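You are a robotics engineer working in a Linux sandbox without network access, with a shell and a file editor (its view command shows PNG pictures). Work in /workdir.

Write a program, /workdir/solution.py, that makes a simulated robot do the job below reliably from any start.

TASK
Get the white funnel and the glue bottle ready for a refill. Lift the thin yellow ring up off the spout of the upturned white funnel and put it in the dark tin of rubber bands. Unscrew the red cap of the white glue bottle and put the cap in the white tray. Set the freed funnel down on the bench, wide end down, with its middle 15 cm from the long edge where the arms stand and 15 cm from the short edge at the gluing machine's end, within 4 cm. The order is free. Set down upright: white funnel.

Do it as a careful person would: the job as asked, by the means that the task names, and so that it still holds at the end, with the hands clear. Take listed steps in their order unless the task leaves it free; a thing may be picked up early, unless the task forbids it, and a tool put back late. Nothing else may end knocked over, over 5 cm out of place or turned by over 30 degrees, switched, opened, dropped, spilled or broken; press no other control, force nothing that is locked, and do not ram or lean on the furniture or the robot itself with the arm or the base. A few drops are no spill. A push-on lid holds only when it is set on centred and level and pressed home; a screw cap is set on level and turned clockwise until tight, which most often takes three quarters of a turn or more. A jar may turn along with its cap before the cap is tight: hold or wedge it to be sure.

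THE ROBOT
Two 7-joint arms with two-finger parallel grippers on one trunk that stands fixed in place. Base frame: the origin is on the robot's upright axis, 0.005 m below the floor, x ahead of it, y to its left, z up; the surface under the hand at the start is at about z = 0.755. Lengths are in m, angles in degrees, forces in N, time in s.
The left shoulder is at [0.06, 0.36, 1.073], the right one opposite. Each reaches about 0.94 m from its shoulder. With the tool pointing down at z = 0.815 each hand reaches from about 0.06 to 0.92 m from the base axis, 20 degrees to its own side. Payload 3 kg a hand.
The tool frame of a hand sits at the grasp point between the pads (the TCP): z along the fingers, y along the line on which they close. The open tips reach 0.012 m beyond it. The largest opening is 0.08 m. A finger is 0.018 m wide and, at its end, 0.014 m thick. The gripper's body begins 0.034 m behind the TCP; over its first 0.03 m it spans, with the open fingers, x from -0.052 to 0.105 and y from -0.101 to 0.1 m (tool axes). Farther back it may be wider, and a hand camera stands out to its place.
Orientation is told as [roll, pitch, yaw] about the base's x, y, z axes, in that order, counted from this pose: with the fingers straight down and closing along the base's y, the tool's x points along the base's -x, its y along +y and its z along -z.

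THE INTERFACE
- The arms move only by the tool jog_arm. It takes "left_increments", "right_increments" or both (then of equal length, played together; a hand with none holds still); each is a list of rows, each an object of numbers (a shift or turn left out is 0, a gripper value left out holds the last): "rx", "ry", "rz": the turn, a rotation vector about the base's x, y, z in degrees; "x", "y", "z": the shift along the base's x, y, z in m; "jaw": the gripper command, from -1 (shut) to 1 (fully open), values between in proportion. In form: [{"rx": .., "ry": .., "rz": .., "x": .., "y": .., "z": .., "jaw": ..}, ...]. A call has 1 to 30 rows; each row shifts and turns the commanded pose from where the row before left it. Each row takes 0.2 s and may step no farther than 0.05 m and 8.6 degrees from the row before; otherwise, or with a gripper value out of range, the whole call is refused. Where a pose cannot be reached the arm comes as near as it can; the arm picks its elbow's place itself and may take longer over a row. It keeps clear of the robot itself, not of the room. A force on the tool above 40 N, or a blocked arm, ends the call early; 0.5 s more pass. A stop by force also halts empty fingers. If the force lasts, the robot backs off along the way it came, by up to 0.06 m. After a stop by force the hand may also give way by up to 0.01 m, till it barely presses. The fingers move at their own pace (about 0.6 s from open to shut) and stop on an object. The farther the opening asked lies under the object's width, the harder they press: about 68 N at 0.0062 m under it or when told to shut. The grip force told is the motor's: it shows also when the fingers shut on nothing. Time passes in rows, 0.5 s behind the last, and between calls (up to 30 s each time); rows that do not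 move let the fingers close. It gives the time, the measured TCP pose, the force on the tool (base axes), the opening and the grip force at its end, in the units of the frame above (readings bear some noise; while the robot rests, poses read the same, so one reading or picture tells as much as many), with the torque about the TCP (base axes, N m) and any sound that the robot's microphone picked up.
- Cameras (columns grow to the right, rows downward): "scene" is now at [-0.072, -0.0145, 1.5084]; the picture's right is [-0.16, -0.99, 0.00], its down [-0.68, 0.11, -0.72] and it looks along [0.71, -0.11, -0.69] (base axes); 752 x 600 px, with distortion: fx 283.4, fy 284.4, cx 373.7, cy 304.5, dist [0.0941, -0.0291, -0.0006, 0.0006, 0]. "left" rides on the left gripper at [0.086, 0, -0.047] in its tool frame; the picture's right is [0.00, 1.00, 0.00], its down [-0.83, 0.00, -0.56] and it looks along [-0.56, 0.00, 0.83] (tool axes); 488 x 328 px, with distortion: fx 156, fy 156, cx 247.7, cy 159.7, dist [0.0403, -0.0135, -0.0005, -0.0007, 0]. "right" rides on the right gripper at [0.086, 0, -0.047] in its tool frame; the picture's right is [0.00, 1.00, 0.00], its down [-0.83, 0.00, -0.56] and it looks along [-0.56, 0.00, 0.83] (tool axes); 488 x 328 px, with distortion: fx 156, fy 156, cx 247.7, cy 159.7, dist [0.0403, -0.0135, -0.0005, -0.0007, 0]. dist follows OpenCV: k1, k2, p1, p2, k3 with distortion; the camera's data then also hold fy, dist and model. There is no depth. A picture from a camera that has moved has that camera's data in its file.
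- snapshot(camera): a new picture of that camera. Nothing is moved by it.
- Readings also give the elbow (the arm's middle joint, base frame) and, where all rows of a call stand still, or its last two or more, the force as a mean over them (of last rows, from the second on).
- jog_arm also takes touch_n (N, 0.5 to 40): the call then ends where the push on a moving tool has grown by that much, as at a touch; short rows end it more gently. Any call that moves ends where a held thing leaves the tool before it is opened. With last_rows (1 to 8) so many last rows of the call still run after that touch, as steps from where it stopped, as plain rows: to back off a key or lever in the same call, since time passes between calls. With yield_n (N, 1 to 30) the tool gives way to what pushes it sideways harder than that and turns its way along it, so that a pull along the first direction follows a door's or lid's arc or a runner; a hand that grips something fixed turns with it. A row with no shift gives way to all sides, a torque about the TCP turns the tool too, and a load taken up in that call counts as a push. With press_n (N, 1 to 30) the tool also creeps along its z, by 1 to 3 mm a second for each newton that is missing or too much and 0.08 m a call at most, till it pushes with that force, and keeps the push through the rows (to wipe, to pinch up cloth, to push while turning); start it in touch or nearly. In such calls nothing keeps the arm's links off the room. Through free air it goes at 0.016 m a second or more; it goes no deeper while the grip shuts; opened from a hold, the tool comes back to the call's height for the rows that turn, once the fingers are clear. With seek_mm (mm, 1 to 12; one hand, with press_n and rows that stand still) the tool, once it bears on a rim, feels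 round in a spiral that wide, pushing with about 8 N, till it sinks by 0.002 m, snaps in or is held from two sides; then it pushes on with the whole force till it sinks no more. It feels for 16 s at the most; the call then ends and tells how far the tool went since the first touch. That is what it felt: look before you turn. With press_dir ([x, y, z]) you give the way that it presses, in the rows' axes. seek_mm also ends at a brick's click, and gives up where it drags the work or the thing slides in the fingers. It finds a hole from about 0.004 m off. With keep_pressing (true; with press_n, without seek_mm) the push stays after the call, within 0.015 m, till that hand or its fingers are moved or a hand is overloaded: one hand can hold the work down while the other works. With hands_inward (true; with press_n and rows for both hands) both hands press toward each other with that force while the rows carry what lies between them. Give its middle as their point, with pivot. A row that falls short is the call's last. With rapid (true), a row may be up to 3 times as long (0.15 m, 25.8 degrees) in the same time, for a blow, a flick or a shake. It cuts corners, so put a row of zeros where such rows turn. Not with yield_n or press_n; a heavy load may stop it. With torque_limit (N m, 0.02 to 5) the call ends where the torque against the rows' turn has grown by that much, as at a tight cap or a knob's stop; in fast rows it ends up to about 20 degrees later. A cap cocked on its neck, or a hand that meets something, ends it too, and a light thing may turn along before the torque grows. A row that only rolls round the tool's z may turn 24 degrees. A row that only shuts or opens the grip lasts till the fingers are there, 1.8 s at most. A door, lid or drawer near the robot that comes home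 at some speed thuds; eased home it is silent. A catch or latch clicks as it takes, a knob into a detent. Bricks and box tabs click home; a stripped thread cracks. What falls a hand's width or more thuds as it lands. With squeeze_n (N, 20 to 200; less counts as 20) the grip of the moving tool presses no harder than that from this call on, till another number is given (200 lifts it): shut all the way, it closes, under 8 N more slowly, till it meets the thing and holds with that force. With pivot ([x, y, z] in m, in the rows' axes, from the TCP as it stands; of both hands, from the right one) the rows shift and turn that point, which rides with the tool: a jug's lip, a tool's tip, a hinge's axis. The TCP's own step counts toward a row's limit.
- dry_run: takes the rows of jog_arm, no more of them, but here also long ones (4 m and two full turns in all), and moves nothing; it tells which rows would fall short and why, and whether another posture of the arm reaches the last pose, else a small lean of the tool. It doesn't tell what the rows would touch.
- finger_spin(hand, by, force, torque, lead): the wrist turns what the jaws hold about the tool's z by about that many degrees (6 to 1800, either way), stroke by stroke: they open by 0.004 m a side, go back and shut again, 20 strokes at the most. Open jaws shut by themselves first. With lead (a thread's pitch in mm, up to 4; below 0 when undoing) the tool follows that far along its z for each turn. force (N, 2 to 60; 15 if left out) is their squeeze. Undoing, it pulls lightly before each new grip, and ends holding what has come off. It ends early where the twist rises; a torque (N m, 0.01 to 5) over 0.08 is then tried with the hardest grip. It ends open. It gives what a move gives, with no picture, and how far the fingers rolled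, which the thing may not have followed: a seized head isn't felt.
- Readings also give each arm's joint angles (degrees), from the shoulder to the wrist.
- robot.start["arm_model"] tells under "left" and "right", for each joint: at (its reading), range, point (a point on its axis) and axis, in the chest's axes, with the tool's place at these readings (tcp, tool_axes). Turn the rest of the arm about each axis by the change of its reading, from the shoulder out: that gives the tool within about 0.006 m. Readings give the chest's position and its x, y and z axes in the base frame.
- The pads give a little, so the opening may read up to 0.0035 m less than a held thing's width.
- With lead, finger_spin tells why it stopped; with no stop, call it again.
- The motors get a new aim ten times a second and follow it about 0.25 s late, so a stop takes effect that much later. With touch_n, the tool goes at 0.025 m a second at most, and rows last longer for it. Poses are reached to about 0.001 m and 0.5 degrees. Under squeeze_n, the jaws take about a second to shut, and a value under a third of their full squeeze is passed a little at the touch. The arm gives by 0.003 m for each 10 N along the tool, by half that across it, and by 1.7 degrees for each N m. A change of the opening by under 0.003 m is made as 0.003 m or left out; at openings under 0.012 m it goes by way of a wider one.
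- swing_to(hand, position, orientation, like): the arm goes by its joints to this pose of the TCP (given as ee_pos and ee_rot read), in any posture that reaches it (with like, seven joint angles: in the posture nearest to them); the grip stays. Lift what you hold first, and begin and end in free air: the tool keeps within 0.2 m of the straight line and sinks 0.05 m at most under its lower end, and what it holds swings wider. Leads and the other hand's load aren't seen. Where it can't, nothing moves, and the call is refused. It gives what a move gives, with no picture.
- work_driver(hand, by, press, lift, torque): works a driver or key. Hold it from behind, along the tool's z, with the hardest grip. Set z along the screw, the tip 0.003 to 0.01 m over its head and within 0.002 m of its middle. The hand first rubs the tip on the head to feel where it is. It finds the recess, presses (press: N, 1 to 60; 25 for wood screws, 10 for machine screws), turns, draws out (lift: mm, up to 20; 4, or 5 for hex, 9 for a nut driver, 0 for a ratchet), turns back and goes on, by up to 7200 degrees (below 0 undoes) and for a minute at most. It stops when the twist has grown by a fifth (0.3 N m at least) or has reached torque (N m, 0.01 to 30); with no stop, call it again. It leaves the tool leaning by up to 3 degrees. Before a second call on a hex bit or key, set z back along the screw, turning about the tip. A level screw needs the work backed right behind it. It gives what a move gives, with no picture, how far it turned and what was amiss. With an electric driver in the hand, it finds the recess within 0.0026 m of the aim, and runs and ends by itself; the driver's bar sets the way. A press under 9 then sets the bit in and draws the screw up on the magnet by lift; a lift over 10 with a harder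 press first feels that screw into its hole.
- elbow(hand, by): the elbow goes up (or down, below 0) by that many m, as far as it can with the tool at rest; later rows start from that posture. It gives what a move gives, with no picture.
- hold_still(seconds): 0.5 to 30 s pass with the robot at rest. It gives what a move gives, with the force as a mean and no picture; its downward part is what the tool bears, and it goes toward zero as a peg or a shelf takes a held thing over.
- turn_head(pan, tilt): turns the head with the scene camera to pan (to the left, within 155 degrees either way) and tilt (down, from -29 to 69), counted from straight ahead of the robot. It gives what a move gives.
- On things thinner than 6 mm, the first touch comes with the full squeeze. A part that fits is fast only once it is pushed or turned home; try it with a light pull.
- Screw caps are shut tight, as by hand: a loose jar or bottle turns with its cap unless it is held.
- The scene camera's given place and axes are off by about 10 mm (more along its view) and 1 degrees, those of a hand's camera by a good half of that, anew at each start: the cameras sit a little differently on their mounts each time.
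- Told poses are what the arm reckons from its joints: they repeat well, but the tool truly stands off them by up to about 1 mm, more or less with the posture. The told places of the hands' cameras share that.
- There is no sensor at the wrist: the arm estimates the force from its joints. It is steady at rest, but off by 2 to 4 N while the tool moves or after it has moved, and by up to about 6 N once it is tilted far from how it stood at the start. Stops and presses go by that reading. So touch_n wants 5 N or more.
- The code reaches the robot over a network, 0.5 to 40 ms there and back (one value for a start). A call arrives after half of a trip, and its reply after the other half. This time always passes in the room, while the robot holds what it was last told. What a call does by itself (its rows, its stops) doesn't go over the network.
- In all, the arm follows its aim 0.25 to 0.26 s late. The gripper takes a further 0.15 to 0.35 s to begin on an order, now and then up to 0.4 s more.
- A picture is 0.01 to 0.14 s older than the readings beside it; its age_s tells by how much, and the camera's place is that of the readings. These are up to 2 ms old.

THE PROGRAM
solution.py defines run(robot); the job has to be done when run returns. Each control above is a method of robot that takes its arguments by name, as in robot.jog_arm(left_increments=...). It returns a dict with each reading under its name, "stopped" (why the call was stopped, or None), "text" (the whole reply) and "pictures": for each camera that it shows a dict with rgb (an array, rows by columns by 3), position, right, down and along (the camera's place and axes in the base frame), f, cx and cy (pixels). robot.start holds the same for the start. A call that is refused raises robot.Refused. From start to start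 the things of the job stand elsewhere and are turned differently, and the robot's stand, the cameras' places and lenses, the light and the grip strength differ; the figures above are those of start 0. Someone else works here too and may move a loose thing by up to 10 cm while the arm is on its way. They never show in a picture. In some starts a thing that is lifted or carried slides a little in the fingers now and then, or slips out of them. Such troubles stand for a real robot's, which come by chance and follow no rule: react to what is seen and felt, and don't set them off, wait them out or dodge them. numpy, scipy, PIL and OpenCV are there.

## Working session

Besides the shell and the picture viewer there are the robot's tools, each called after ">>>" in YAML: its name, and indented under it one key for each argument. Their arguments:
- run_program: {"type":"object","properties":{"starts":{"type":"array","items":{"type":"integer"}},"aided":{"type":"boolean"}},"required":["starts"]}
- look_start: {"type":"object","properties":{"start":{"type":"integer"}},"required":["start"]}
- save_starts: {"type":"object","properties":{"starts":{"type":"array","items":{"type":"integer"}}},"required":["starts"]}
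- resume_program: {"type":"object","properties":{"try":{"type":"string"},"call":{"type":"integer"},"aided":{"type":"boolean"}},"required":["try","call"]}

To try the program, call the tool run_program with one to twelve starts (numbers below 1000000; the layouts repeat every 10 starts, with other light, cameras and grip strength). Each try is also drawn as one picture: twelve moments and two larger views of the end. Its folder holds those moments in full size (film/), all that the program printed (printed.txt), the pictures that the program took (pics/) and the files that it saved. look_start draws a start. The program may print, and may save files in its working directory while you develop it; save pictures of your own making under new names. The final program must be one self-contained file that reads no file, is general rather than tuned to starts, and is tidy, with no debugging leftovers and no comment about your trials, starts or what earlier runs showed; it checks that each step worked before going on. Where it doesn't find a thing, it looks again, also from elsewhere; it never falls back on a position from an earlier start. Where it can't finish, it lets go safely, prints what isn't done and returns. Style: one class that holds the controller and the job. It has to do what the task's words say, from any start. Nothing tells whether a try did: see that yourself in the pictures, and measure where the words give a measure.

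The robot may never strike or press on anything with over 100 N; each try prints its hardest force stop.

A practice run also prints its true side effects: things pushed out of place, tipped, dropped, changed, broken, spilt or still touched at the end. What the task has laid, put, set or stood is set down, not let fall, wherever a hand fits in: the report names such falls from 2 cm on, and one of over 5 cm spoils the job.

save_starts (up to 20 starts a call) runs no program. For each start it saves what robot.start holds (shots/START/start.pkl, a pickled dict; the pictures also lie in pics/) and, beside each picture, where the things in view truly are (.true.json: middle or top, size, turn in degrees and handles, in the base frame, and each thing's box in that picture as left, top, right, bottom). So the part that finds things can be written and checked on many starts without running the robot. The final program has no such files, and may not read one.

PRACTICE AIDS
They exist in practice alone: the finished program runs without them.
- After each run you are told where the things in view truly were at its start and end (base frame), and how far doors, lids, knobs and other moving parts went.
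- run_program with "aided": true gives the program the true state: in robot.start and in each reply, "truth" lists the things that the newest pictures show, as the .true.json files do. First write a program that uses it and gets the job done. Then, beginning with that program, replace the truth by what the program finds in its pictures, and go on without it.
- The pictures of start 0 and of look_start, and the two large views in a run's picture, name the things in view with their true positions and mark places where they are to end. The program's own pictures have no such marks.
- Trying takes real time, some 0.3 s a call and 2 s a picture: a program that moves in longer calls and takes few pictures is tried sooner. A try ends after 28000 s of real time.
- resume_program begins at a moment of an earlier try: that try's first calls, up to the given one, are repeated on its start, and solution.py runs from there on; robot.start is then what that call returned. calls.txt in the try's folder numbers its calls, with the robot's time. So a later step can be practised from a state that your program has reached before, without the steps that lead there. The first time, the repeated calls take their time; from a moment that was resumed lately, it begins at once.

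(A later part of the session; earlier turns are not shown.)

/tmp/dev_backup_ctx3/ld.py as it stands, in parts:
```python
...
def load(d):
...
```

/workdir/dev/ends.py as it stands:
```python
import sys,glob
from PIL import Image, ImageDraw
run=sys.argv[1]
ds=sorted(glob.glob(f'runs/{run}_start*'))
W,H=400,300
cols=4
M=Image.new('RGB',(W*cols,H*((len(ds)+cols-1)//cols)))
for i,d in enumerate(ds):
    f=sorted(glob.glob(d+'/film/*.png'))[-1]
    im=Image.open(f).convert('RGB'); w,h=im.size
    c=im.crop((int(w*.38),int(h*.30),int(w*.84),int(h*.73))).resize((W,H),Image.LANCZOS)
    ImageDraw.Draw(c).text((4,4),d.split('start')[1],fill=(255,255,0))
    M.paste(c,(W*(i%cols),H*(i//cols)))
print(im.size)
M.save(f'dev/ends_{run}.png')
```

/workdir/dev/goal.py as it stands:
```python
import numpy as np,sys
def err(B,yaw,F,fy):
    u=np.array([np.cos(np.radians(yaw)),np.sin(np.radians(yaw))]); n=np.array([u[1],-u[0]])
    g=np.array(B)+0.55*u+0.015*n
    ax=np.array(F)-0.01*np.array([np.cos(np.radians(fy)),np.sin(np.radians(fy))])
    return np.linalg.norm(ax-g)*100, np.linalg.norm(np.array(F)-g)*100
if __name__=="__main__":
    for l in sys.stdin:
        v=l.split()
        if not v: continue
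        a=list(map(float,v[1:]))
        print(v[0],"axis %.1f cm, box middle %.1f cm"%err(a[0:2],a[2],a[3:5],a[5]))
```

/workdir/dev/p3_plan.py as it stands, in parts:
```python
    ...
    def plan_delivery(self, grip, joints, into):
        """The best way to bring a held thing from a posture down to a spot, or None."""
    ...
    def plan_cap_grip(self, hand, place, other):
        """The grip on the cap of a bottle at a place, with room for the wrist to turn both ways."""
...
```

```bash
cd /workdir && python3 dev/goal.py <<'EOF'
731450 0.602 -0.355 95 0.57 0.186 -90
88211 0.47 -0.464 83 0.544 0.081 -173
402672 0.522 -0.318 95 0.485 0.24 126
915833 0.541 -0.361 95 0.521 0.194 25
27394 0.51 -0.372 87 0.558 0.167 -84
560115 0.795 -0.222 138 0.391 0.165 147
643726 0.498 -0.388 88 0.539 0.174 89
199047 0.512 -0.332 96 0.483 0.219 5
874568 0.464 -0.445 84 0.534 0.1 -155
351989 0.592 -0.372 96 0.563 0.176 -17
468205 0.537 -0.362 93 0.526 0.199 104
77123 0.541 -0.361 95 0.521 0.194 28
EOF
python3 dev/ends.py 043; awk 'NR>120{printf "%s:%s:%s  ", $1,$2,$4}' runs/043_start468205/calls.txt; echo; ls runs/043_start468205/pics | grep png | tr '\n' ' '; cat dev/build.sh dev/wrap.py dev/ld.py
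```

```text
731450 axis 0.2 cm, box middle 0.8 cm
88211 axis 0.3 cm, box middle 0.8 cm
402672 axis 0.2 cm, box middle 1.0 cm
915833 axis 0.4 cm, box middle 1.4 cm
27394 axis 0.3 cm, box middle 1.0 cm
560115 axis 0.4 cm, box middle 0.9 cm
643726 axis 0.7 cm, box middle 1.5 cm
199047 axis 0.4 cm, box middle 1.4 cm
874568 axis 0.8 cm, box middle 0.2 cm
351989 axis 0.5 cm, box middle 1.4 cm
468205 axis 0.5 cm, box middle 1.1 cm
77123 axis 0.4 cm, box middle 1.4 cm
(640, 400)
121:169.7:swing_to  122:171.3:swing_to  123:172.3:hold_still  124:172.3:snapshot  125:175.1:swing_to  126:178.2:swing_to  127:180.3:jog_arm  128:181.3:hold_still  129:181.3:snapshot  130:182.9:jog_arm  131:184.0:hold_still  132:184.0:snapshot  133:185.5:jog_arm  134:186.5:hold_still  135:186.6:snapshot  136:187.9:jog_arm  137:188.9:hold_still  138:188.9:snapshot  139:190.1:jog_arm  140:191.1:hold_still  141:191.2:snapshot  142:196.1:jog_arm  143:197.7:jog_arm  144:198.7:hold_still  145:200.2:swing_to  146:202.9:jog_arm  147:203.9:hold_still  148:203.9:snapshot  149:208.7:jog_arm  150:209.7:hold_still  151:209.7:snapshot  152:213.3:jog_arm  153:215.6:jog_arm  154:216.6:hold_still  155:240.4:finger_spin  156:241.8:jog_arm  157:242.8:hold_still  158:245.4:jog_arm  159:246.3:jog_arm  160:248.2:jog_arm  161:261.1:jog_arm  162:262.1:jog_arm  163:263.4:jog_arm  164:264.3:jog_arm  165:268.4:swing_to  166:269.4:hold_still  167:269.4:snapshot  168:270.8:jog_arm  169:271.8:hold_still  170:271.8:snapshot  171:272.5:jog_arm  172:273.4:jog_arm  173:274.2:jog_arm  174:276.3:jog_arm  175:277.3:hold_still  176:278.3:hold_still  177:278.4:snapshot  178:279.7:jog_arm  179:280.7:hold_still  180:280.7:snapshot  181:282.4:jog_arm  182:284.6:jog_arm  183:285.6:hold_still  184:285.6:snapshot  185:287.6:jog_arm  186:288.5:jog_arm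  187:289.5:hold_still  188:289.6:snapshot  189:291.1:jog_arm  190:292.2:hold_still  191:292.2:snapshot  192:293.6:jog_arm  193:294.6:hold_still  194:294.6:snapshot  195:296.0:jog_arm  196:297.0:hold_still  197:297.0:snapshot  198:298.0:jog_arm  199:298.7:jog_arm  200:300.8:jog_arm  201:303.8:swing_to  202:305.4:swing_to  203:306.4:hold_still  204:306.4:snapshot  205:309.4:swing_to  206:312.5:swing_to  207:313.4:jog_arm  208:314.4:hold_still  209:314.5:snapshot  210:316.1:jog_arm  211:317.1:hold_still  212:317.1:snapshot  213:318.5:jog_arm  214:319.5:hold_still  215:319.5:snapshot  216:320.9:jog_arm  217:321.9:hold_still  218:321.9:snapshot  219:323.1:jog_arm  220:324.1:hold_still  221:324.1:snapshot  222:329.1:jog_arm  223:330.6:jog_arm  224:331.6:hold_still  225:333.1:swing_to  226:334.5:jog_arm  227:335.6:hold_still  228:335.6:snapshot  229:340.3:jog_arm  230:341.4:hold_still  231:341.4:snapshot  232:344.9:jog_arm  233:347.1:jog_arm  234:348.1:hold_still  235:349.2:jog_arm  236:351.5:jog_arm  237:352.5:jog_arm  238:354.8:jog_arm  239:358.5:jog_arm  240:361.2:jog_arm  241:362.3:hold_still  242:362.3:snapshot  243:367.8:jog_arm  244:368.7:jog_arm  245:370.0:jog_arm  246:371.4:jog_arm  247:372.9:jog_arm  248:373.8:jog_arm  249:376.5:swing_to  250:377.5:hold_still  251:377.5:snapshot  252:378.8:jog_arm  253:379.9:hold_still  254:379.9:snapshot  255:381.6:jog_arm  256:383.7:jog_arm  257:386.7:swing_to  258:389.7:swing_to  259:390.8:hold_still  260:390.8:snapshot  261:392.8:hold_still  262:392.8:snapshot  263:395.3:swing_to  264:396.3:hold_still  265:396.4:snapshot  266:398.2:jog_arm  267:399.2:hold_still  268:399.3:snapshot  269:403.4:swing_to  270:406.2:swing_to  271:407.2:hold_still  272:407.2:snapshot  273:411.1:swing_to  
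000_left.png 000_right.png 000_scene.png 003_left.png 005_right.png 009_left.png 011_right.png 015_left.png 017_right.png 020_left.png 023_right.png 026_left.png 028_right.png 033_right.png 040_left.png 043_left.png 049_left.png 055_left.png 064_left.png 068_left.png 072_left.png 076_left.png 081_left.png 084_left.png 099_left.png 107_left.png 110_left.png 115_left.png 119_left.png 123_left.png 128_left.png 143_left.png 148_right.png 154_left.png 157_left.png 161_left.png 164_left.png 167_left.png 175_right.png 179_right.png 197_left.png 200_left.png 208_left.png 211_left.png 215_right.png 219_left.png 223_left.png 226_left.png 229_left.png 236_right.png 242_left.png 245_left.png 248_left.png 251_left.png 254_left.png 262_right.png 265_right.png 277_right.png 287_left.png 290_left.png 297_right.png 299_right.png 302_right.png 305_right.png 309_left.png #!/bin/bash
cd /workdir/dev
if [ "$1" = final ]; then cat p[0-9]_*.py | grep -v '# DEV$' > ../solution.py
else cat p[0-9]_*.py > ../solution.py; if [ -n "$1" ]; then sed "/#HOOK/r $1" wrap.py; else cat wrap.py; fi >> ../solution.py; fi
python3 -m py_compile ../solution.py


def run(robot):
    import pickle,time,traceback
    LOG=open('log.txt','w'); T={}; views=[]; hist=[]
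    N={'ring':'yellow pull ring','funnel':'white funnel','bottle':'glue bottle','tray':'white work tray','tin':'rubber band tin','cap':'red bottle cap'}
    def log(*a): print(*a,file=LOG,flush=True)
    def mm(v): return np.round(np.asarray(v,float)*1e3,1).tolist()
    def note(x):
        for o in x.get('truth') or []:
            p=T.get(o['name'])
            if o['name'] in N.values() and p and (np.linalg.norm(np.subtract(p['centre'],o['centre']))>.004 or abs(p['tilt']-o['tilt'])>4): log('      TRUTH',o['name'],o['centre'],o['yaw'],o['tilt'])
            T[o['name']]=o
    def true(n):
        o=T.get(N[n])
        if not o: return np.full(2,np.nan)
        return np.array(o['centre'][:2])-(0.01*RefillJob.way(o['yaw'])[:2] if n=='funnel' else 0)
    class R:
        start=robot.start; Refused=robot.Refused; n=0
        def __getattr__(s,k):
            def f(**a):
                try: x=getattr(robot,k)(**a)
                except robot.Refused as e: log('  REFUSED',k,a.get('hand'),e); raise
                R.n+=1; note(x)
                if k not in('snapshot','hold_still'):
                    for h in HANDS:
                        if a.get('hand')==h or h+'_increments' in a:
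                            log(' #%d %.0fs'%(R.n,x['time_s']),k[:5],h[0],x[h+'_ee_pos'],'F',x[h+'_wrist_force'],'g',x[h+'_finger_gap'],x[h+'_grasp_force'],'q',np.round(x[h+'_joint angles']).astype(int).tolist(),('like %s'%np.round(a['like']).astype(int).tolist()) if 'like' in a else '',x.get('fingers rolled',''),('STOP '+x['stopped'][:110]) if x['stopped'] else '')
                return x
            return f
    note(robot.start)
    class J(RefillJob):
        def make_view(s,h,p):
            v=super().make_view(h,p); views.append(dict(hand=h,n=R.n,tool=v.tool,gap=v.gap,at=v.told_at,T={k:T.get(n) for k,n in N.items()})); return v
        def match(s,V,n,m,half,*a,**k):
            r=super().match(V,n,m,half,*a,**k); b=s.dbg
            if hasattr(b,'at'): log('   match v%d'%(len(views)-1),n,'%.2f'%b.score,'h %.3f'%b.height,'ok' if r else 'NO',b.at.round(3).tolist(),b.yaw,'err',mm(b.at-true(n)))
            return r
        def match_ring(s,V,m,half,*a,**k):
            r=super().match_ring(V,m,half,*a,**k); b=s.dbg
            if hasattr(b,'at'): log('   match v%d'%(len(views)-1),'ring','%.2f'%b.score,'h %.3f'%b.height,'ok' if r else 'NO',b.at.round(3).tolist(),b.yaw,'err',mm(b.at-true('ring')),'yawerr',(b.yaw-T[N['ring']]['yaw'])%180-90)
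            return r
        def fit(s,V,n,p,*a,**k):
            r=super().fit(V,n,p,*a,**k); log('   fit v%d'%(len(views)-1),n,'%.2f'%r[1],r[0].round(4).tolist(),'err',mm(r[0][:2]-true(n))); return r
        def map_clutter(s,V):
            super().map_clutter(V); log('BENCH z %.4f'%s.bench_z,'true',T.get('bench back strip',{}).get('top'),'goal',s.goal().round(4).tolist())
    def traced(name):
        f=getattr(RefillJob,name)
        def g(s,*a,**k):
            t=time.time(); depth[0]+=name.startswith('plan')
            if not name.startswith('plan'): log('>',name,[x for x in a if isinstance(x,(str,int,float))])
            try: r=f(s,*a,**k)
            except RefillJob.Setback as e: log('SETBACK in',name,e); raise
            finally: depth[0]-=name.startswith('plan')
            if name.startswith('plan') and not depth[0]: log('>',name,'%.1fs'%(time.time()-t),r and {k:(np.round(v,2).tolist() if not isinstance(v,str) else v) for k,v in vars(r).items() if k in('hand','price','total','shift','end')})
            return r
        setattr(J,name,g)
    depth=[0]
    for n in 'plan_grip plan_delivery plan_side_hold plan_cap_grip pick deliver hold_bottle unscrew leave_bottle let_go find draw_into_the_open'.split(): traced(n)
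    def ofb(s,h):
        r=RefillJob.open_from_bottle(s,h); log('   CLING' if r else '   free',s.dbg); return r
    J.open_from_bottle=ofb
    def ig(s,h,n):
        r=RefillJob.is_gone(s,h,n); log('   GONE' if r else '   there',n,'%.3f'%s.dbg); return r
    J.is_gone=ig
    def restore(d):
        st=pickle.load(open('/workdir/runs/%s/state.pkl'%d,'rb'))
        for k in('mounts','wood','corner','bench_axes','bench_z','places','clutter','arms'): setattr(j,k,st[k])
        T.update({k:v for k,v in st['T'].items() if k not in T}); j.survey=lambda:None; j.call('hold_still',seconds=.5)
    if 'arm_model' not in robot.start: J.read_arm=staticmethod(lambda s,h:None)
    j=J(R())
    #HOOK
    try: j.run()
    except Exception: log(traceback.format_exc()); print('CRASH')
    pickle.dump(dict(views=views,T=T,**{k:getattr(j,k) for k in('mounts','wood','corner','bench_axes','bench_z','places','clutter','arms')}),open('state.pkl','wb'))
import pickle,json,glob,os,sys,importlib.util,numpy as np,cv2
from types import SimpleNamespace
from PIL import Image
def module():
    src=''.join(open(f).read() for f in sorted(glob.glob('/workdir/dev/p[0-9]_*.py')))
    import types; m=types.ModuleType('sol'); exec(compile(src,'sol','exec'),m.__dict__); return m
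S=module()
def load(d):
    st=pickle.load(open(d+'/state.pkl','rb'))
    j=S.RefillJob.__new__(S.RefillJob)
    for k in('mounts','wood','corner','bench_axes','bench_z','places','clutter','arms'): setattr(j,k,st[k])
    j.held=dict.fromkeys(S.HANDS)
    files=sorted((f for f in glob.glob(d+'/pics/*.png') if '/000_' not in f),key=lambda f:int(os.path.basename(f).split('_')[0]))
    def view(i):
        r=st['views'][i]; f=files[i][:-4]
        p=json.load(open(f+'.json')); p['rgb']=np.array(Image.open(f+'.png').convert('RGB'))
        j.pose=lambda h:r['tool']; j.gap=lambda h:r['gap']
        v=j.make_view(r['hand'],p); v.T=r['T']; v.file=f+'.png'; return v
    return j,st,view
def tile(ims,cols,out='/workdir/dev/m.png'):
    h=max(i.shape[0] for i in ims); w=max(i.shape[1] for i in ims)
    rows=(len(ims)+cols-1)//cols; M=np.zeros((rows*h,cols*w,3),np.uint8)
    for k,i in enumerate(ims):
        if i.ndim==2: i=np.dstack([i]*3)
        M[k//cols*h:k//cols*h+i.shape[0],k%cols*w:k%cols*w+i.shape[1]]=i
    Image.fromarray(M).save(out)
def label(im,t):
    im=np.ascontiguousarray(im); cv2.putText(im,t,(2,11),0,.38,(0,0,255),1); return im
```

View /workdir/dev/ends_043.png

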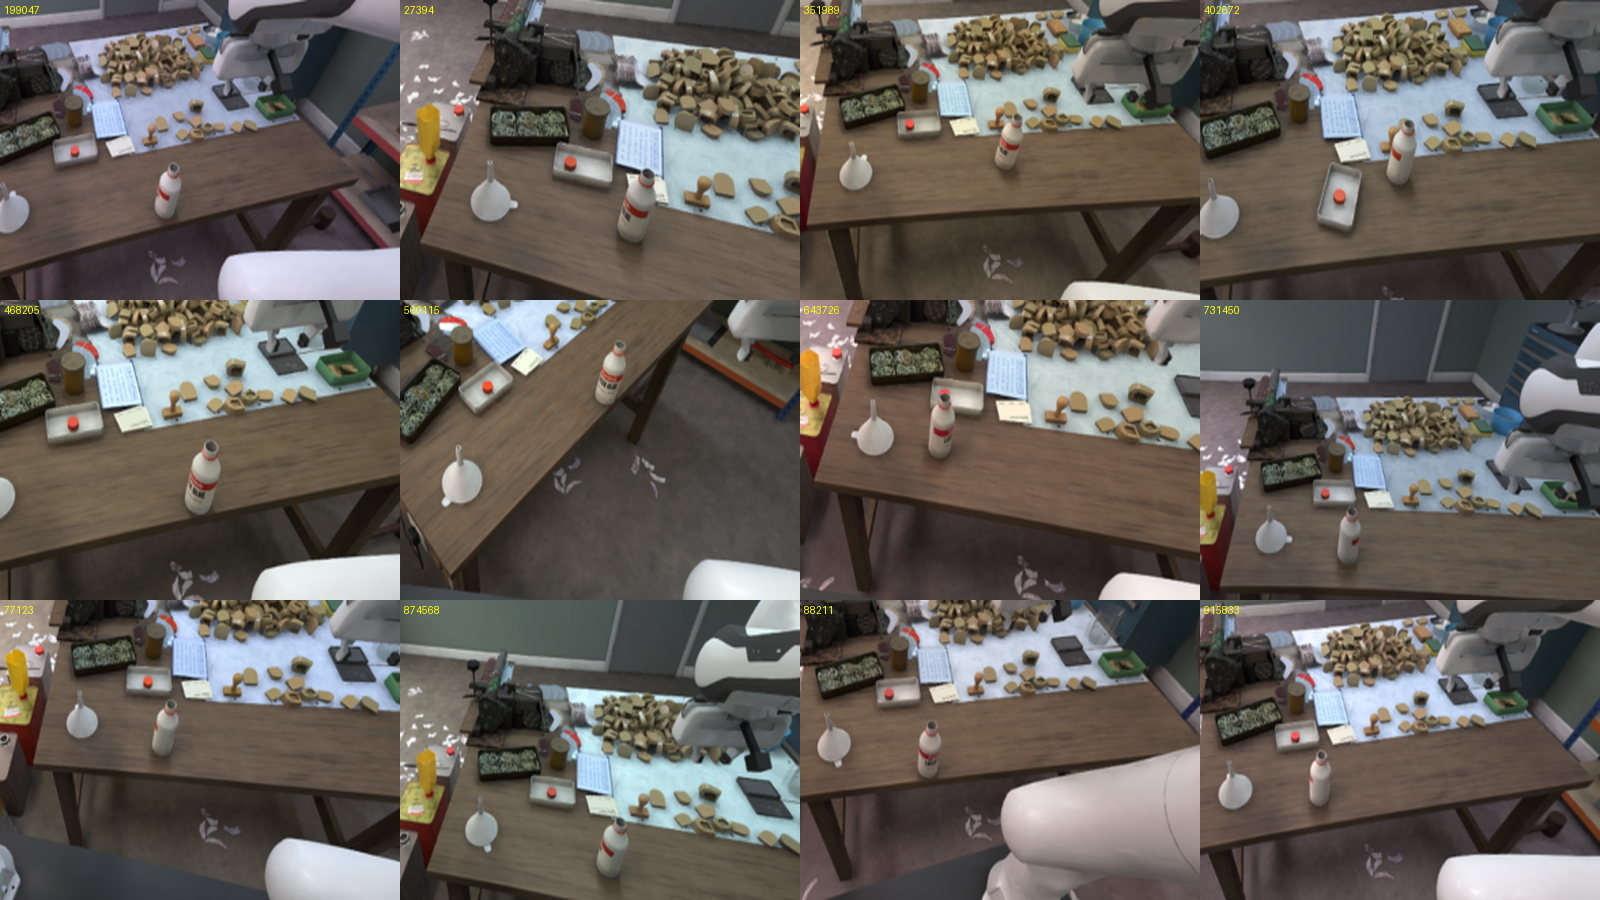

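View /workdir/runs/043_start468205/film.png

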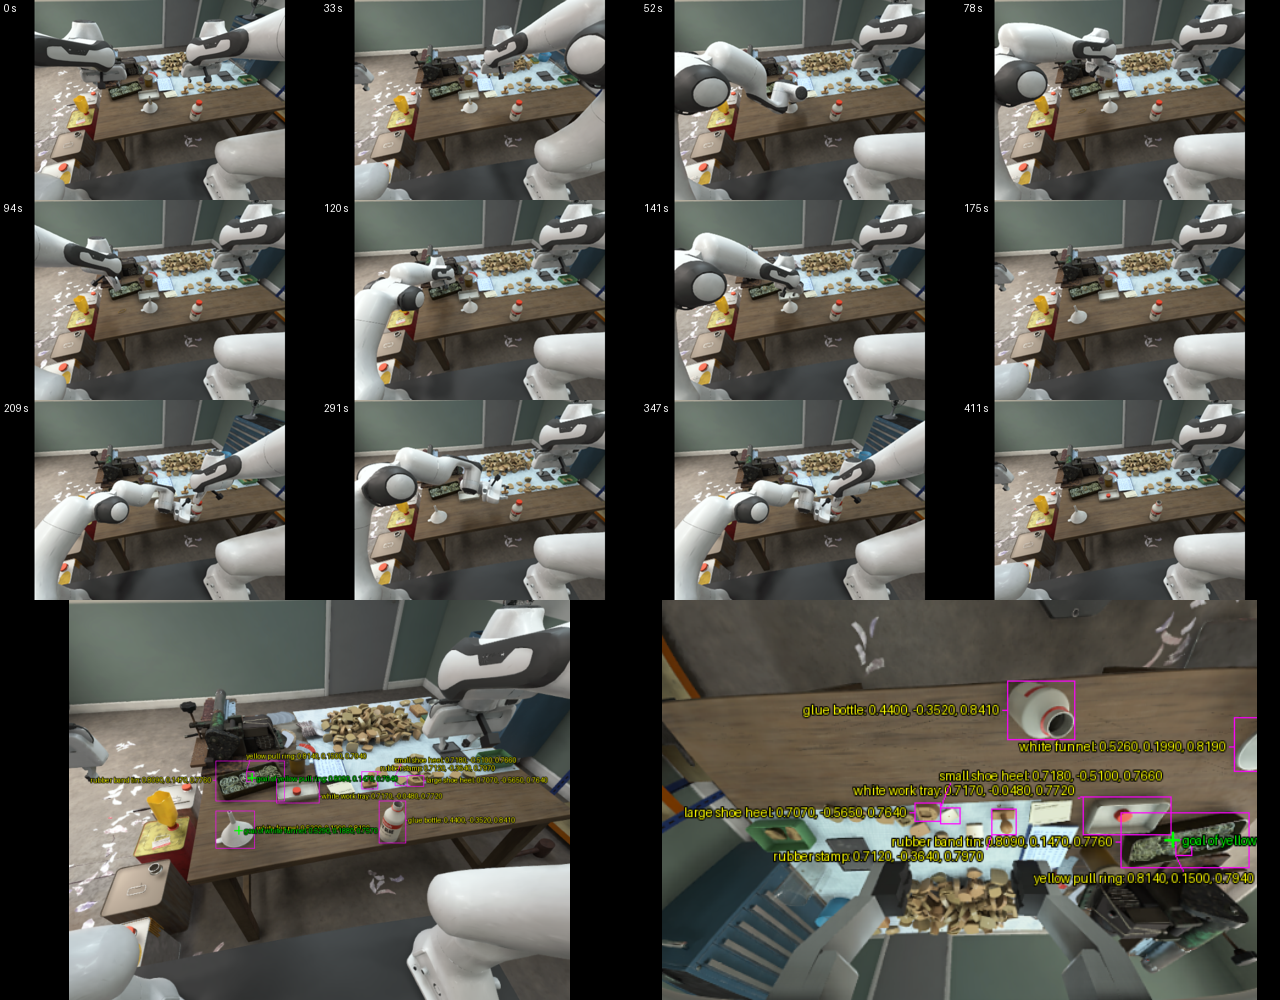

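```bash
cd /workdir
dev/build.sh && echo built
```

```text
built
```

>>> run_program:
  starts: [468205]
  aided: true

```text
start 468205: the program ran to its end; ended at 260 s after 166 calls; force stops 0; side effects: none; picture: runs/044_start468205/film.png
truly, at the start (base frame, m): yellow pull ring middle [0.585, -0.048, 0.83], turned 103.0 degrees; rubber band tin middle [0.808, 0.147, 0.776], turned 108.0 degrees; glue bottle middle [0.441, -0.353, 0.841], turned -168.0 degrees; white work tray middle [0.717, -0.048, 0.772], turned 93.0 degrees; white funnel middle [0.583, -0.038, 0.819], turned 103.0 degrees; bench back strip top [0.537, -0.362, 0.757], turned 93.0 degrees; red bottle cap middle [0.441, -0.353, 0.92], turned -168.0 degrees; rubber stamp middle [0.712, -0.364, 0.797], turned 93.0 degrees; glued block of batch cards middle [0.709, -0.239, 0.762], turned 95.0 degrees; batch card middle [0.713, -0.233, 0.766], turned 102.0 degrees; tangle of rubber bands middle [0.753, 0.219, 0.776], turned 108.0 degrees; tangle of rubber bands middle [0.78, 0.137, 0.776], turned 108.0 degrees; small shoe heel middle [0.718, -0.51, 0.766], turned -62.0 degrees; large shoe heel middle [0.781, -0.438, 0.769], turned 3.0 degrees; tangle of rubber bands middle [0.811, 0.237, 0.776], turned 108.0 degrees; large shoe heel middle [0.707, -0.565, 0.764], turned 96.0 degrees
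truly, at the end (base frame, m): yellow pull ring middle [0.812, 0.145, 0.794], turned 105.0 degrees; rubber band tin middle [0.808, 0.147, 0.776], turned 108.0 degrees; glue bottle middle [0.441, -0.353, 0.841], turned -168.0 degrees; white work tray middle [0.717, -0.048, 0.772], turned 93.0 degrees; white funnel middle [0.526, 0.199, 0.819], turned 105.0 degrees; bench back strip top [0.537, -0.362, 0.757], turned 93.0 degrees; rubber stamp middle [0.712, -0.364, 0.797], turned 93.0 degrees; small shoe heel middle [0.718, -0.51, 0.766], turned -62.0 degrees; large shoe heel middle [0.707, -0.565, 0.764], turned 96.0 degrees
Done.
```

```bash
cd /workdir && cat > solution.py <<'EOF'
def run(robot):
    s=robot.start
    for h in("left","right"): print(h,s[h+"_joint angles"],s[h+"_ee_pos"],s[h+"_ee_rot"],s[h+"_finger_gap"])
EOF
grep -n -A14 '> unscrew' runs/044_start468205/log.txt | cut -c1-200; grep -n -B4 -A8 "deliver \['tray'\]" runs/044_start468205/log.txt | cut -c1-200; grep plan_side_hold runs/044_start468205/log.txt
```

```text
192:> unscrew []
193-> plan_cap_grip 0.0s {'hand': 'right', 'total': 0.67}
194- #115 155s swing r [0.4403, -0.3521, 0.9974] F [2.4, 2.2, -1.2] g 0.0801 0.0 q [2, -24, -1, 155, 0, 48, -45] like [1, -24, 0, 155, 0, 49, -45]  
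195- #116 158s jog_a r [0.4405, -0.3523, 0.9973] F [1.4, 1.0, 0.2] g 0.0532 0.1 q [2, -23, -1, 155, 0, 49, -45]   
196-   fit v29 bottle 1.00 [0.4416, -0.3517, 0.7565] err [0.6, 1.3]
197- #119 164s jog_a r [0.4404, -0.3523, 0.9553] F [0.8, 1.6, 0.3] g 0.0532 0.1 q [2, -18, -1, 158, 0, 41, -45]   
198-   fit v30 bottle 1.00 [0.4417, -0.3514, 0.7564] err [0.7, 1.6]
199- #122 168s jog_a r [0.4416, -0.3513, 0.9249] F [0.5, 0.1, -0.7] g 0.0532 0.0 q [2, -13, -1, 158, 0, 35, -45]   
200- #123 171s jog_a r [0.442, -0.3514, 0.9249] F [1.2, -1.2, -0.9] g 0.035 17.7 q [2, -13, -1, 158, 0, 35, -44]   
201-      TRUTH red bottle cap [0.441, -0.352, 0.928] 163.0 0
202- #125 194s finge r [0.4416, -0.3512, 0.9332] F [1.0, -0.4, -0.2] g 0.0347 39.3 q [23, -16, -23, 158, -11, 37, -187]  -330.0 STOP it has come off its thread and is still held
203- #126 195s jog_a r [0.4415, -0.3512, 0.9332] F [1.0, -0.3, -0.2] g 0.035 28.6 q [23, -16, -23, 158, -11, 37, -187]   
204-      TRUTH red bottle cap [0.442, -0.352, 0.947] 163.0 0
205- #128 199s jog_a r [0.4419, -0.3516, 0.9517] F [0.4, -1.2, -0.7] g 0.035 27.6 q [23, -19, -23, 157, -12, 41, -186]   
206-      TRUTH red bottle cap [0.441, -0.352, 0.97] 163.0 0
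205- #128 199s jog_a r [0.4419, -0.3516, 0.9517] F [0.4, -1.2, -0.7] g 0.035 27.6 q [23, -19, -23, 157, -12, 41, -186]   
206-      TRUTH red bottle cap [0.441, -0.352, 0.97] 163.0 0
207- #129 200s jog_a r [0.4409, -0.3515, 0.9752] F [0.3, 0.2, -1.8] g 0.035 28.2 q [22, -22, -22, 156, -12, 46, -186]   
208- #130 201s jog_a r [0.4421, -0.3512, 0.9751] F [1.8, 1.1, -2.2] g 0.035 28.6 q [17, -21, -16, 156, -9, 45, -152]   
209:> deliver ['tray']
210-> plan_delivery 0.9s {'price': 2.13, 'end': [0.72, -0.08, 0.78], 'total': 5.19}
211-      TRUTH red bottle cap [0.442, -0.352, 1.003] 126.0 0
212- #131 203s jog_a r [0.4419, -0.3513, 1.0078] F [2.0, -0.7, -1.7] g 0.035 28.0 q [17, -25, -16, 154, -9, 51, -151]   
213-      TRUTH red bottle cap [0.65, -0.149, 1.003] 1.0 9
214- #132 207s jog_a r [0.6511, -0.1473, 1.0082] F [1.6, 0.6, -1.8] g 0.0344 26.1 q [21, 22, -2, 96, -1, 71, -7]   
215-      TRUTH red bottle cap [0.718, -0.081, 0.812] -43.0 12
216- #133 210s jog_a r [0.7189, -0.0799, 0.8173] F [2.5, 0.7, -0.7] g 0.0344 25.0 q [24, 54, -4, 72, 11, 65, 32]   
217-   there tray 0.003
> plan_side_hold 0.1s {'hand': 'left', 'shift': [0.0, 0.0, 0.0], 'price': 0.42, 'total': 1.09}
```

>>> resume_program:
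  try: "043_start468205"
  call: 160
  aided: true

```text
start 468205: the program ran to its end; ended at 248 s after 0 calls; force stops 0; side effects: glue bottle is still touched; glue bottle/cap is still touched; picture: runs/045_start468205/film.png
truly, at the start (base frame, m): yellow pull ring middle [0.585, -0.048, 0.83], turned 103.0 degrees; rubber band tin middle [0.808, 0.147, 0.776], turned 108.0 degrees; glue bottle middle [0.441, -0.353, 0.841], turned -168.0 degrees; white work tray middle [0.717, -0.048, 0.772], turned 93.0 degrees; white funnel middle [0.583, -0.038, 0.819], turned 103.0 degrees; bench back strip top [0.537, -0.362, 0.757], turned 93.0 degrees; red bottle cap middle [0.441, -0.353, 0.92], turned -168.0 degrees; rubber stamp middle [0.712, -0.364, 0.797], turned 93.0 degrees; glued block of batch cards middle [0.709, -0.239, 0.762], turned 95.0 degrees; batch card middle [0.713, -0.233, 0.766], turned 102.0 degrees; tangle of rubber bands middle [0.753, 0.219, 0.776], turned 108.0 degrees; tangle of rubber bands middle [0.78, 0.137, 0.776], turned 108.0 degrees; small shoe heel middle [0.718, -0.51, 0.766], turned -62.0 degrees; large shoe heel middle [0.781, -0.438, 0.769], turned 3.0 degrees; tangle of rubber bands middle [0.811, 0.237, 0.776], turned 108.0 degrees; large shoe heel middle [0.707, -0.565, 0.764], turned 96.0 degrees
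truly, at the end (base frame, m): yellow pull ring middle [0.814, 0.15, 0.794], turned -74.0 degrees; rubber band tin middle [0.809, 0.147, 0.776], turned 108.0 degrees; glue bottle middle [0.441, -0.353, 0.841], turned -168.0 degrees; white work tray middle [0.717, -0.048, 0.772], turned 93.0 degrees; white funnel middle [0.526, 0.199, 0.819], turned 104.0 degrees; bench back strip top [0.537, -0.362, 0.757], turned 93.0 degrees; red bottle cap middle [0.441, -0.354, 0.971], turned 149.0 degrees; rubber stamp middle [0.712, -0.364, 0.797], turned 93.0 degrees; glued block of batch cards middle [0.709, -0.239, 0.762], turned 95.0 degrees; batch card middle [0.713, -0.233, 0.766], turned 102.0 degrees; small shoe heel middle [0.718, -0.51, 0.766], turned -62.0 degrees; large shoe heel middle [0.707, -0.565, 0.764], turned 96.0 degrees; large shoe heel middle [0.781, -0.438, 0.769], turned 3.0 degrees; medium shoe heel middle [0.726, -0.626, 0.767], turned 114.0 degrees; medium shoe heel middle [0.77, -0.597, 0.768], turned -68.0 degrees; medium shoe heel middle [0.809, -0.535, 0.768], turned -169.0 degrees
left [35.8, 68.9, 23.1, 70.8, 93.6, 58.7, 36.5] [0.4433, -0.3486, 0.8286] [-20.0, 89.1, 48.3] 0.0619
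right [53.3, -33.4, -54.0, 154.1, -34.1, 52.8, -156.6] [0.4411, -0.3529, 0.9763] [0.1, -0.3, -176.6] 0.035
```

```bash
cd /workdir && cp dev/final_v1.py solution.py
```

```text
(no output)
```

```bash
cd /workdir/dev && cat > t20.py <<'EOF'
from ld import *
j,st,view=load('/workdir/runs/044_start468205')
L=np.array([35.8, 68.9, 23.1, 70.8, 93.6, 58.7, 36.5]); R=np.array([53.3, -33.4, -54.0, 154.1, -34.1, 52.8, -156.6])
j.state={'left_joint angles':L,'right_joint angles':R}; j.held={'left':'bottle','right':'cap'}
a=j.arms['right']; print(a.low,a.high)
grip=j.plan_cap_grip('right',j.places['bottle'].at,L)
print('rate here',j.rate('right',[R],('cap',),grip.load,L))
b=j.balls('right',R); t=j.balls('left',L)
d=np.linalg.norm(b[:,None,:3]-t[:,:3],axis=2)-b[:,3:]-t[:,3]; print(d.min(),np.unravel_index(d.argmin(),d.shape))
import collections; C=collections.Counter()
of=j.follow; orate=j.rate
def follow(h,q,p):
    r=of(h,q,p)
    if r is None: C['follow none %d'%len(p)]+=1
    return r
def rate(h,path,*a,**k):
    r=orate(h,path,*a,**k)
    if path is not None:
        P=np.array(path); s=np.minimum(P-j.arms[h].low,j.arms[h].high-P).min(0)
        balls=np.vstack([j.balls(h,q) for q in path]); pr=(np.linalg.norm(balls[:,None,:3]-t[:,:3],axis=2)-balls[:,3:]-t[:,3]).min()
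        C[(len(a),np.isfinite(r),'slack j%d'%s.argmin() if s.min()<5 else '', 'partner' if pr<.003 else '')]+=1
        if C['shown']<6: C['shown']+=1; print(P[-1].round(),r,pr)
    return r
j.follow=follow; j.rate=rate
print(j.plan_delivery(grip,R,'tray')); print(C)
EOF
PYTHONPATH=. python3 t20.py; cd ..; grep -h -A6 ' finge ' runs/0[2-4]*/log.txt | grep -v TRUTH | grep finge | sed 's/.*finge \(.\).* q \(\[[^]]*\]\).*/\1 \2/' | sort | awk '{printf "%s | ",$0} NR%3==0{print ""}' | head -40
```

```text
l [33, 37, 30, 96, -22, 54, -61] | l [34, 36, 29, 96, -21, 53, -55] | l [34, 36, 29, 96, -21, 54, -56] | 
l [34, 37, 29, 96, -21, 53, -55] | l [34, 37, 30, 96, -21, 54, -56] | l [34, 37, 30, 96, -21, 54, -58] | 
l [35, 36, 28, 96, -20, 53, -50] | l [35, 36, 28, 96, -20, 54, -51] | l [35, 36, 28, 96, -21, 53, -56] | 
l [35, 36, 29, 96, -20, 53, -53] | l [35, 36, 29, 96, -20, 53, -53] | l [35, 36, 29, 96, -20, 53, -54] | 
l [35, 36, 29, 96, -20, 54, -54] | l [35, 36, 29, 96, -21, 53, -55] | l [35, 36, 29, 96, -21, 53, -55] | 
l [35, 36, 29, 96, -21, 54, -53] | l [36, 28, 7, 102, -4, 51, 22] | l [36, 36, 26, 96, -18, 52, -45] | 
l [36, 36, 27, 96, -19, 52, -44] | l [36, 36, 27, 96, -19, 53, -45] | l [36, 36, 27, 96, -19, 53, -58] | 
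l [36, 36, 27, 96, -20, 53, -52] | l [36, 36, 28, 95, -20, 54, -47] | l [36, 36, 28, 96, -19, 53, -44] | 
l [36, 36, 28, 96, -20, 53, -47] | l [36, 36, 28, 96, -20, 53, -49] | l [37, 35, 25, 97, -18, 52, -42] | 
l [37, 36, 26, 96, -18, 52, -43] | l [37, 36, 26, 96, -18, 53, -37] | l [37, 36, 26, 96, -18, 53, -48] | 
l [37, 36, 26, 96, -19, 53, -40] | l [37, 36, 26, 96, -19, 53, -40] | l [37, 36, 26, 96, -19, 53, -41] | 
l [38, 35, 24, 96, -17, 52, -48] | l [38, 35, 25, 96, -17, 52, -46] | l [38, 35, 25, 96, -17, 53, -60] | 
l [38, 35, 25, 96, -18, 53, -44] | l [39, 35, 24, 96, -17, 52, -50] | l [41, 28, 1, 101, 0, 52, -8] | 
l [41, 34, 21, 97, -14, 52, -55] | l [41, 34, 22, 96, -15, 52, -54] | l [41, 35, 21, 96, -14, 52, -45] | 
l [41, 49, 15, 66, -12, 67, -22] | l [41, 51, 15, 63, -12, 68, -26] | l [42, 49, -12, 66, 10, 66, 100] | 
l [42, 50, 14, 64, -11, 67, -28] | l [45, 33, 16, 96, -11, 52, -30] | l [46, 22, -6, 111, 3, 46, 103] | 
l [46, 22, -6, 111, 3, 47, 103] | l [46, 22, -6, 111, 3, 47, 103] | l [49, 27, -7, 101, 4, 52, 102] | 
l [49, 27, -7, 102, 4, 51, 103] | l [49, 27, -8, 102, 4, 51, 103] | l [51, 22, -4, 110, 2, 48, 104] | 
l [52, 22, -5, 110, 2, 48, 103] | l [53, 24, -6, 109, 4, 47, 103] | l [54, 22, -6, 112, 3, 46, 103] | 
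l [54, 47, -5, 66, 4, 66, 99] | l [54, 49, -9, 68, 8, 64, 99] | l [55, 48, -10, 68, 8, 64, 101] | 
l [55, 49, -10, 68, 8, 64, 102] | l [56, 50, -8, 63, 7, 67, 102] | l [56, 50, -8, 64, 7, 67, 102] | 
l [56, 50, -8, 64, 7, 67, 103] | l [57, 29, -16, 102, 10, 50, 119] | l [58, 51, -8, 62, 7, 68, 102] | 
l [58, 51, -8, 63, 7, 67, 102] | l [65, 32, -7, 96, 6, 53, 118] | l [65, 49, -6, 67, 5, 64, 103] | 
l [65, 49, -6, 68, 6, 64, 102] | l [65, 49, -7, 66, 6, 65, 102] | l [70, 31, -32, 100, 21, 54, 119] | 
l [71, 32, -14, 97, 10, 52, 119] | l [72, 32, -14, 97, 10, 51, 119] | l [72, 33, -15, 96, 11, 52, 119] | 
l [73, 33, -15, 97, 10, 52, 119] | left_finger_gap: 0.0343 | r [-14, 12, 18, 127, -5, 42, -192] | 
r [20, -10, -14, 156, -5, 34, -192] | r [20, -10, -14, 156, -6, 33, -190] | r [21, -14, -21, 159, -10, 34, -188] | 
r [21, -14, -22, 159, -10, 34, -188] | r [23, -16, -23, 158, -11, 37, -187] | Traceback (most recent call last):
  File "/workdir/dev/t20.py", line 1, in <module>
    from ld import *
  File "/workdir/dev/ld.py", line 1, in <module>
    import pickle,json,glob,os,sys,importlib.util,numpy as np,cv2
ModuleNotFoundError: No module named 'cv2'
```

```bash
cd /workdir/dev && echo $PYTHONPATH; python3 t20.py; cd ..; grep -h ' finge r' runs/0[2-4]*/log.txt | sed 's/.*finge \(.\).* q \(\[[^]]*\]\).*/\1 \2/' | sort | tr '\n' '|'
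```

```text
[-164.  -99. -164.   38. -164.  -33. -209.] [164.  99. 164. 174. 164. 179. 119.]
rate here 0.20999999999999944
0.07550221519303096 (np.int64(18), np.int64(15))
[  52.   63.  -36.   77.   41.   54. -177.] inf -0.04435264572905395
[  54.   64.  -39.   76.   44.   55. -134.] inf -0.04421772781584878
[  51.   61.  -37.   81.   41.   52. -181.] inf -0.043773902981262845
[  52.   65.  -36.   71.   40.   56. -173.] inf -0.04580806156772481
[ 55.  65. -41.  76.  46.  56. -91.] inf -0.044361308068079336
[  53.   62.  -40.   81.   45.   53. -138.] inf -0.0456214015775391
None
Counter({'follow none 4': 49, (1, np.False_, '', 'partner'): 48, 'shown': 6, 'follow none 1': 2, (1, np.True_, '', ''): 2, (3, np.False_, '', 'partner'): 2})
r [-14, 12, 18, 127, -5, 42, -192]|r [20, -10, -14, 156, -5, 34, -192]|r [20, -10, -14, 156, -6, 33, -190]|r [21, -14, -21, 159, -10, 34, -188]|r [21, -14, -22, 159, -10, 34, -188]|r [23, -16, -23, 158, -11, 37, -187]|# notes
```

```bash
cd /workdir && cat > solution.py <<'EOF'
def run(robot):
    h="right"
    for by in (0.1,0.1):
        try:
            s=robot.elbow(hand=h,by=by)
            print(s["time_s"],s[h+"_joint angles"],s[h+"_ee_pos"],s[h+"_ee_rot"],s[h+"_finger_gap"],s[h+"_elbow"],s["stopped"],s["text"][:160])
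        except robot.Refused as e: print("refused",e)
EOF
```

```text
(no output)
```

>>> resume_program:
  try: "043_start468205"
  call: 160
  aided: true

```text
start 468205: the program ran to its end; ended at 251 s after 2 calls; force stops 0; side effects: glue bottle is still touched; glue bottle/cap is still touched; picture: runs/046_start468205/film.png
truly, at the start (base frame, m): yellow pull ring middle [0.585, -0.048, 0.83], turned 103.0 degrees; rubber band tin middle [0.808, 0.147, 0.776], turned 108.0 degrees; glue bottle middle [0.441, -0.353, 0.841], turned -168.0 degrees; white work tray middle [0.717, -0.048, 0.772], turned 93.0 degrees; white funnel middle [0.583, -0.038, 0.819], turned 103.0 degrees; bench back strip top [0.537, -0.362, 0.757], turned 93.0 degrees; red bottle cap middle [0.441, -0.353, 0.92], turned -168.0 degrees; rubber stamp middle [0.712, -0.364, 0.797], turned 93.0 degrees; glued block of batch cards middle [0.709, -0.239, 0.762], turned 95.0 degrees; batch card middle [0.713, -0.233, 0.766], turned 102.0 degrees; tangle of rubber bands middle [0.753, 0.219, 0.776], turned 108.0 degrees; tangle of rubber bands middle [0.78, 0.137, 0.776], turned 108.0 degrees; small shoe heel middle [0.718, -0.51, 0.766], turned -62.0 degrees; large shoe heel middle [0.781, -0.438, 0.769], turned 3.0 degrees; tangle of rubber bands middle [0.811, 0.237, 0.776], turned 108.0 degrees; large shoe heel middle [0.707, -0.565, 0.764], turned 96.0 degrees
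truly, at the end (base frame, m): rubber band tin middle [0.809, 0.147, 0.776], turned 108.0 degrees; glue bottle middle [0.441, -0.353, 0.841], turned -168.0 degrees; white work tray middle [0.717, -0.048, 0.772], turned 93.0 degrees; white funnel middle [0.526, 0.199, 0.819], turned 104.0 degrees; bench back strip top [0.537, -0.362, 0.757], turned 93.0 degrees; red bottle cap middle [0.441, -0.354, 0.971], turned 155.0 degrees; rubber stamp middle [0.712, -0.364, 0.797], turned 93.0 degrees; glued block of batch cards middle [0.709, -0.239, 0.762], turned 95.0 degrees; batch card middle [0.713, -0.233, 0.766], turned 102.0 degrees; small shoe heel middle [0.718, -0.51, 0.766], turned -62.0 degrees; large shoe heel middle [0.707, -0.565, 0.764], turned 96.0 degrees; medium shoe heel middle [0.726, -0.626, 0.767], turned 114.0 degrees; medium shoe heel middle [0.77, -0.597, 0.768], turned -68.0 degrees; tally sheet middle [0.847, -0.214, 0.771], its own corners [[0.936, -0.279, 0.77], [0.938, -0.151, 0.771], [0.758, -0.148, 0.771], [0.756, -0.276, 0.77]], 100% lying open; tally book middle [0.863, -0.214, 0.765], turned 89.0 degrees; small shoe heel middle [0.727, -0.683, 0.766], turned -107.0 degrees
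249.9 [9.9, -21.1, -9.3, 156.0, -4.7, 45.2, -178.5] [0.4412, -0.3527, 0.9765] [0.0, -0.2, -176.9] 0.0344 [0.025, -0.38, 1.3969] None time_s: 249.9
left_ee_pos: [0.4433, -0.3485, 0.8286]
left_ee_rot: [-18.7, 89.2, 49.7]
left_wrist_force: [0.1, 0.1, -0.4]
left_ft_torque: [-0.03, 0.0, -0.28]
lef
250.8 [10.0, -21.1, -9.4, 155.9, -4.8, 45.2, -178.5] [0.4412, -0.3529, 0.9767] [0.0, -0.2, -176.9] 0.0344 [0.025, -0.38, 1.3969] None time_s: 250.8
left_ee_pos: [0.4433, -0.3485, 0.8285]
left_ee_rot: [-19.4, 89.2, 49.0]
left_wrist_force: [1.0, -0.6, -1.1]
left_ft_torque: [-0.14, 0.03, -0.28]
l
```

```bash
cd /workdir && cp dev/final_v1.py solution.py
```

```text
(no output)
```

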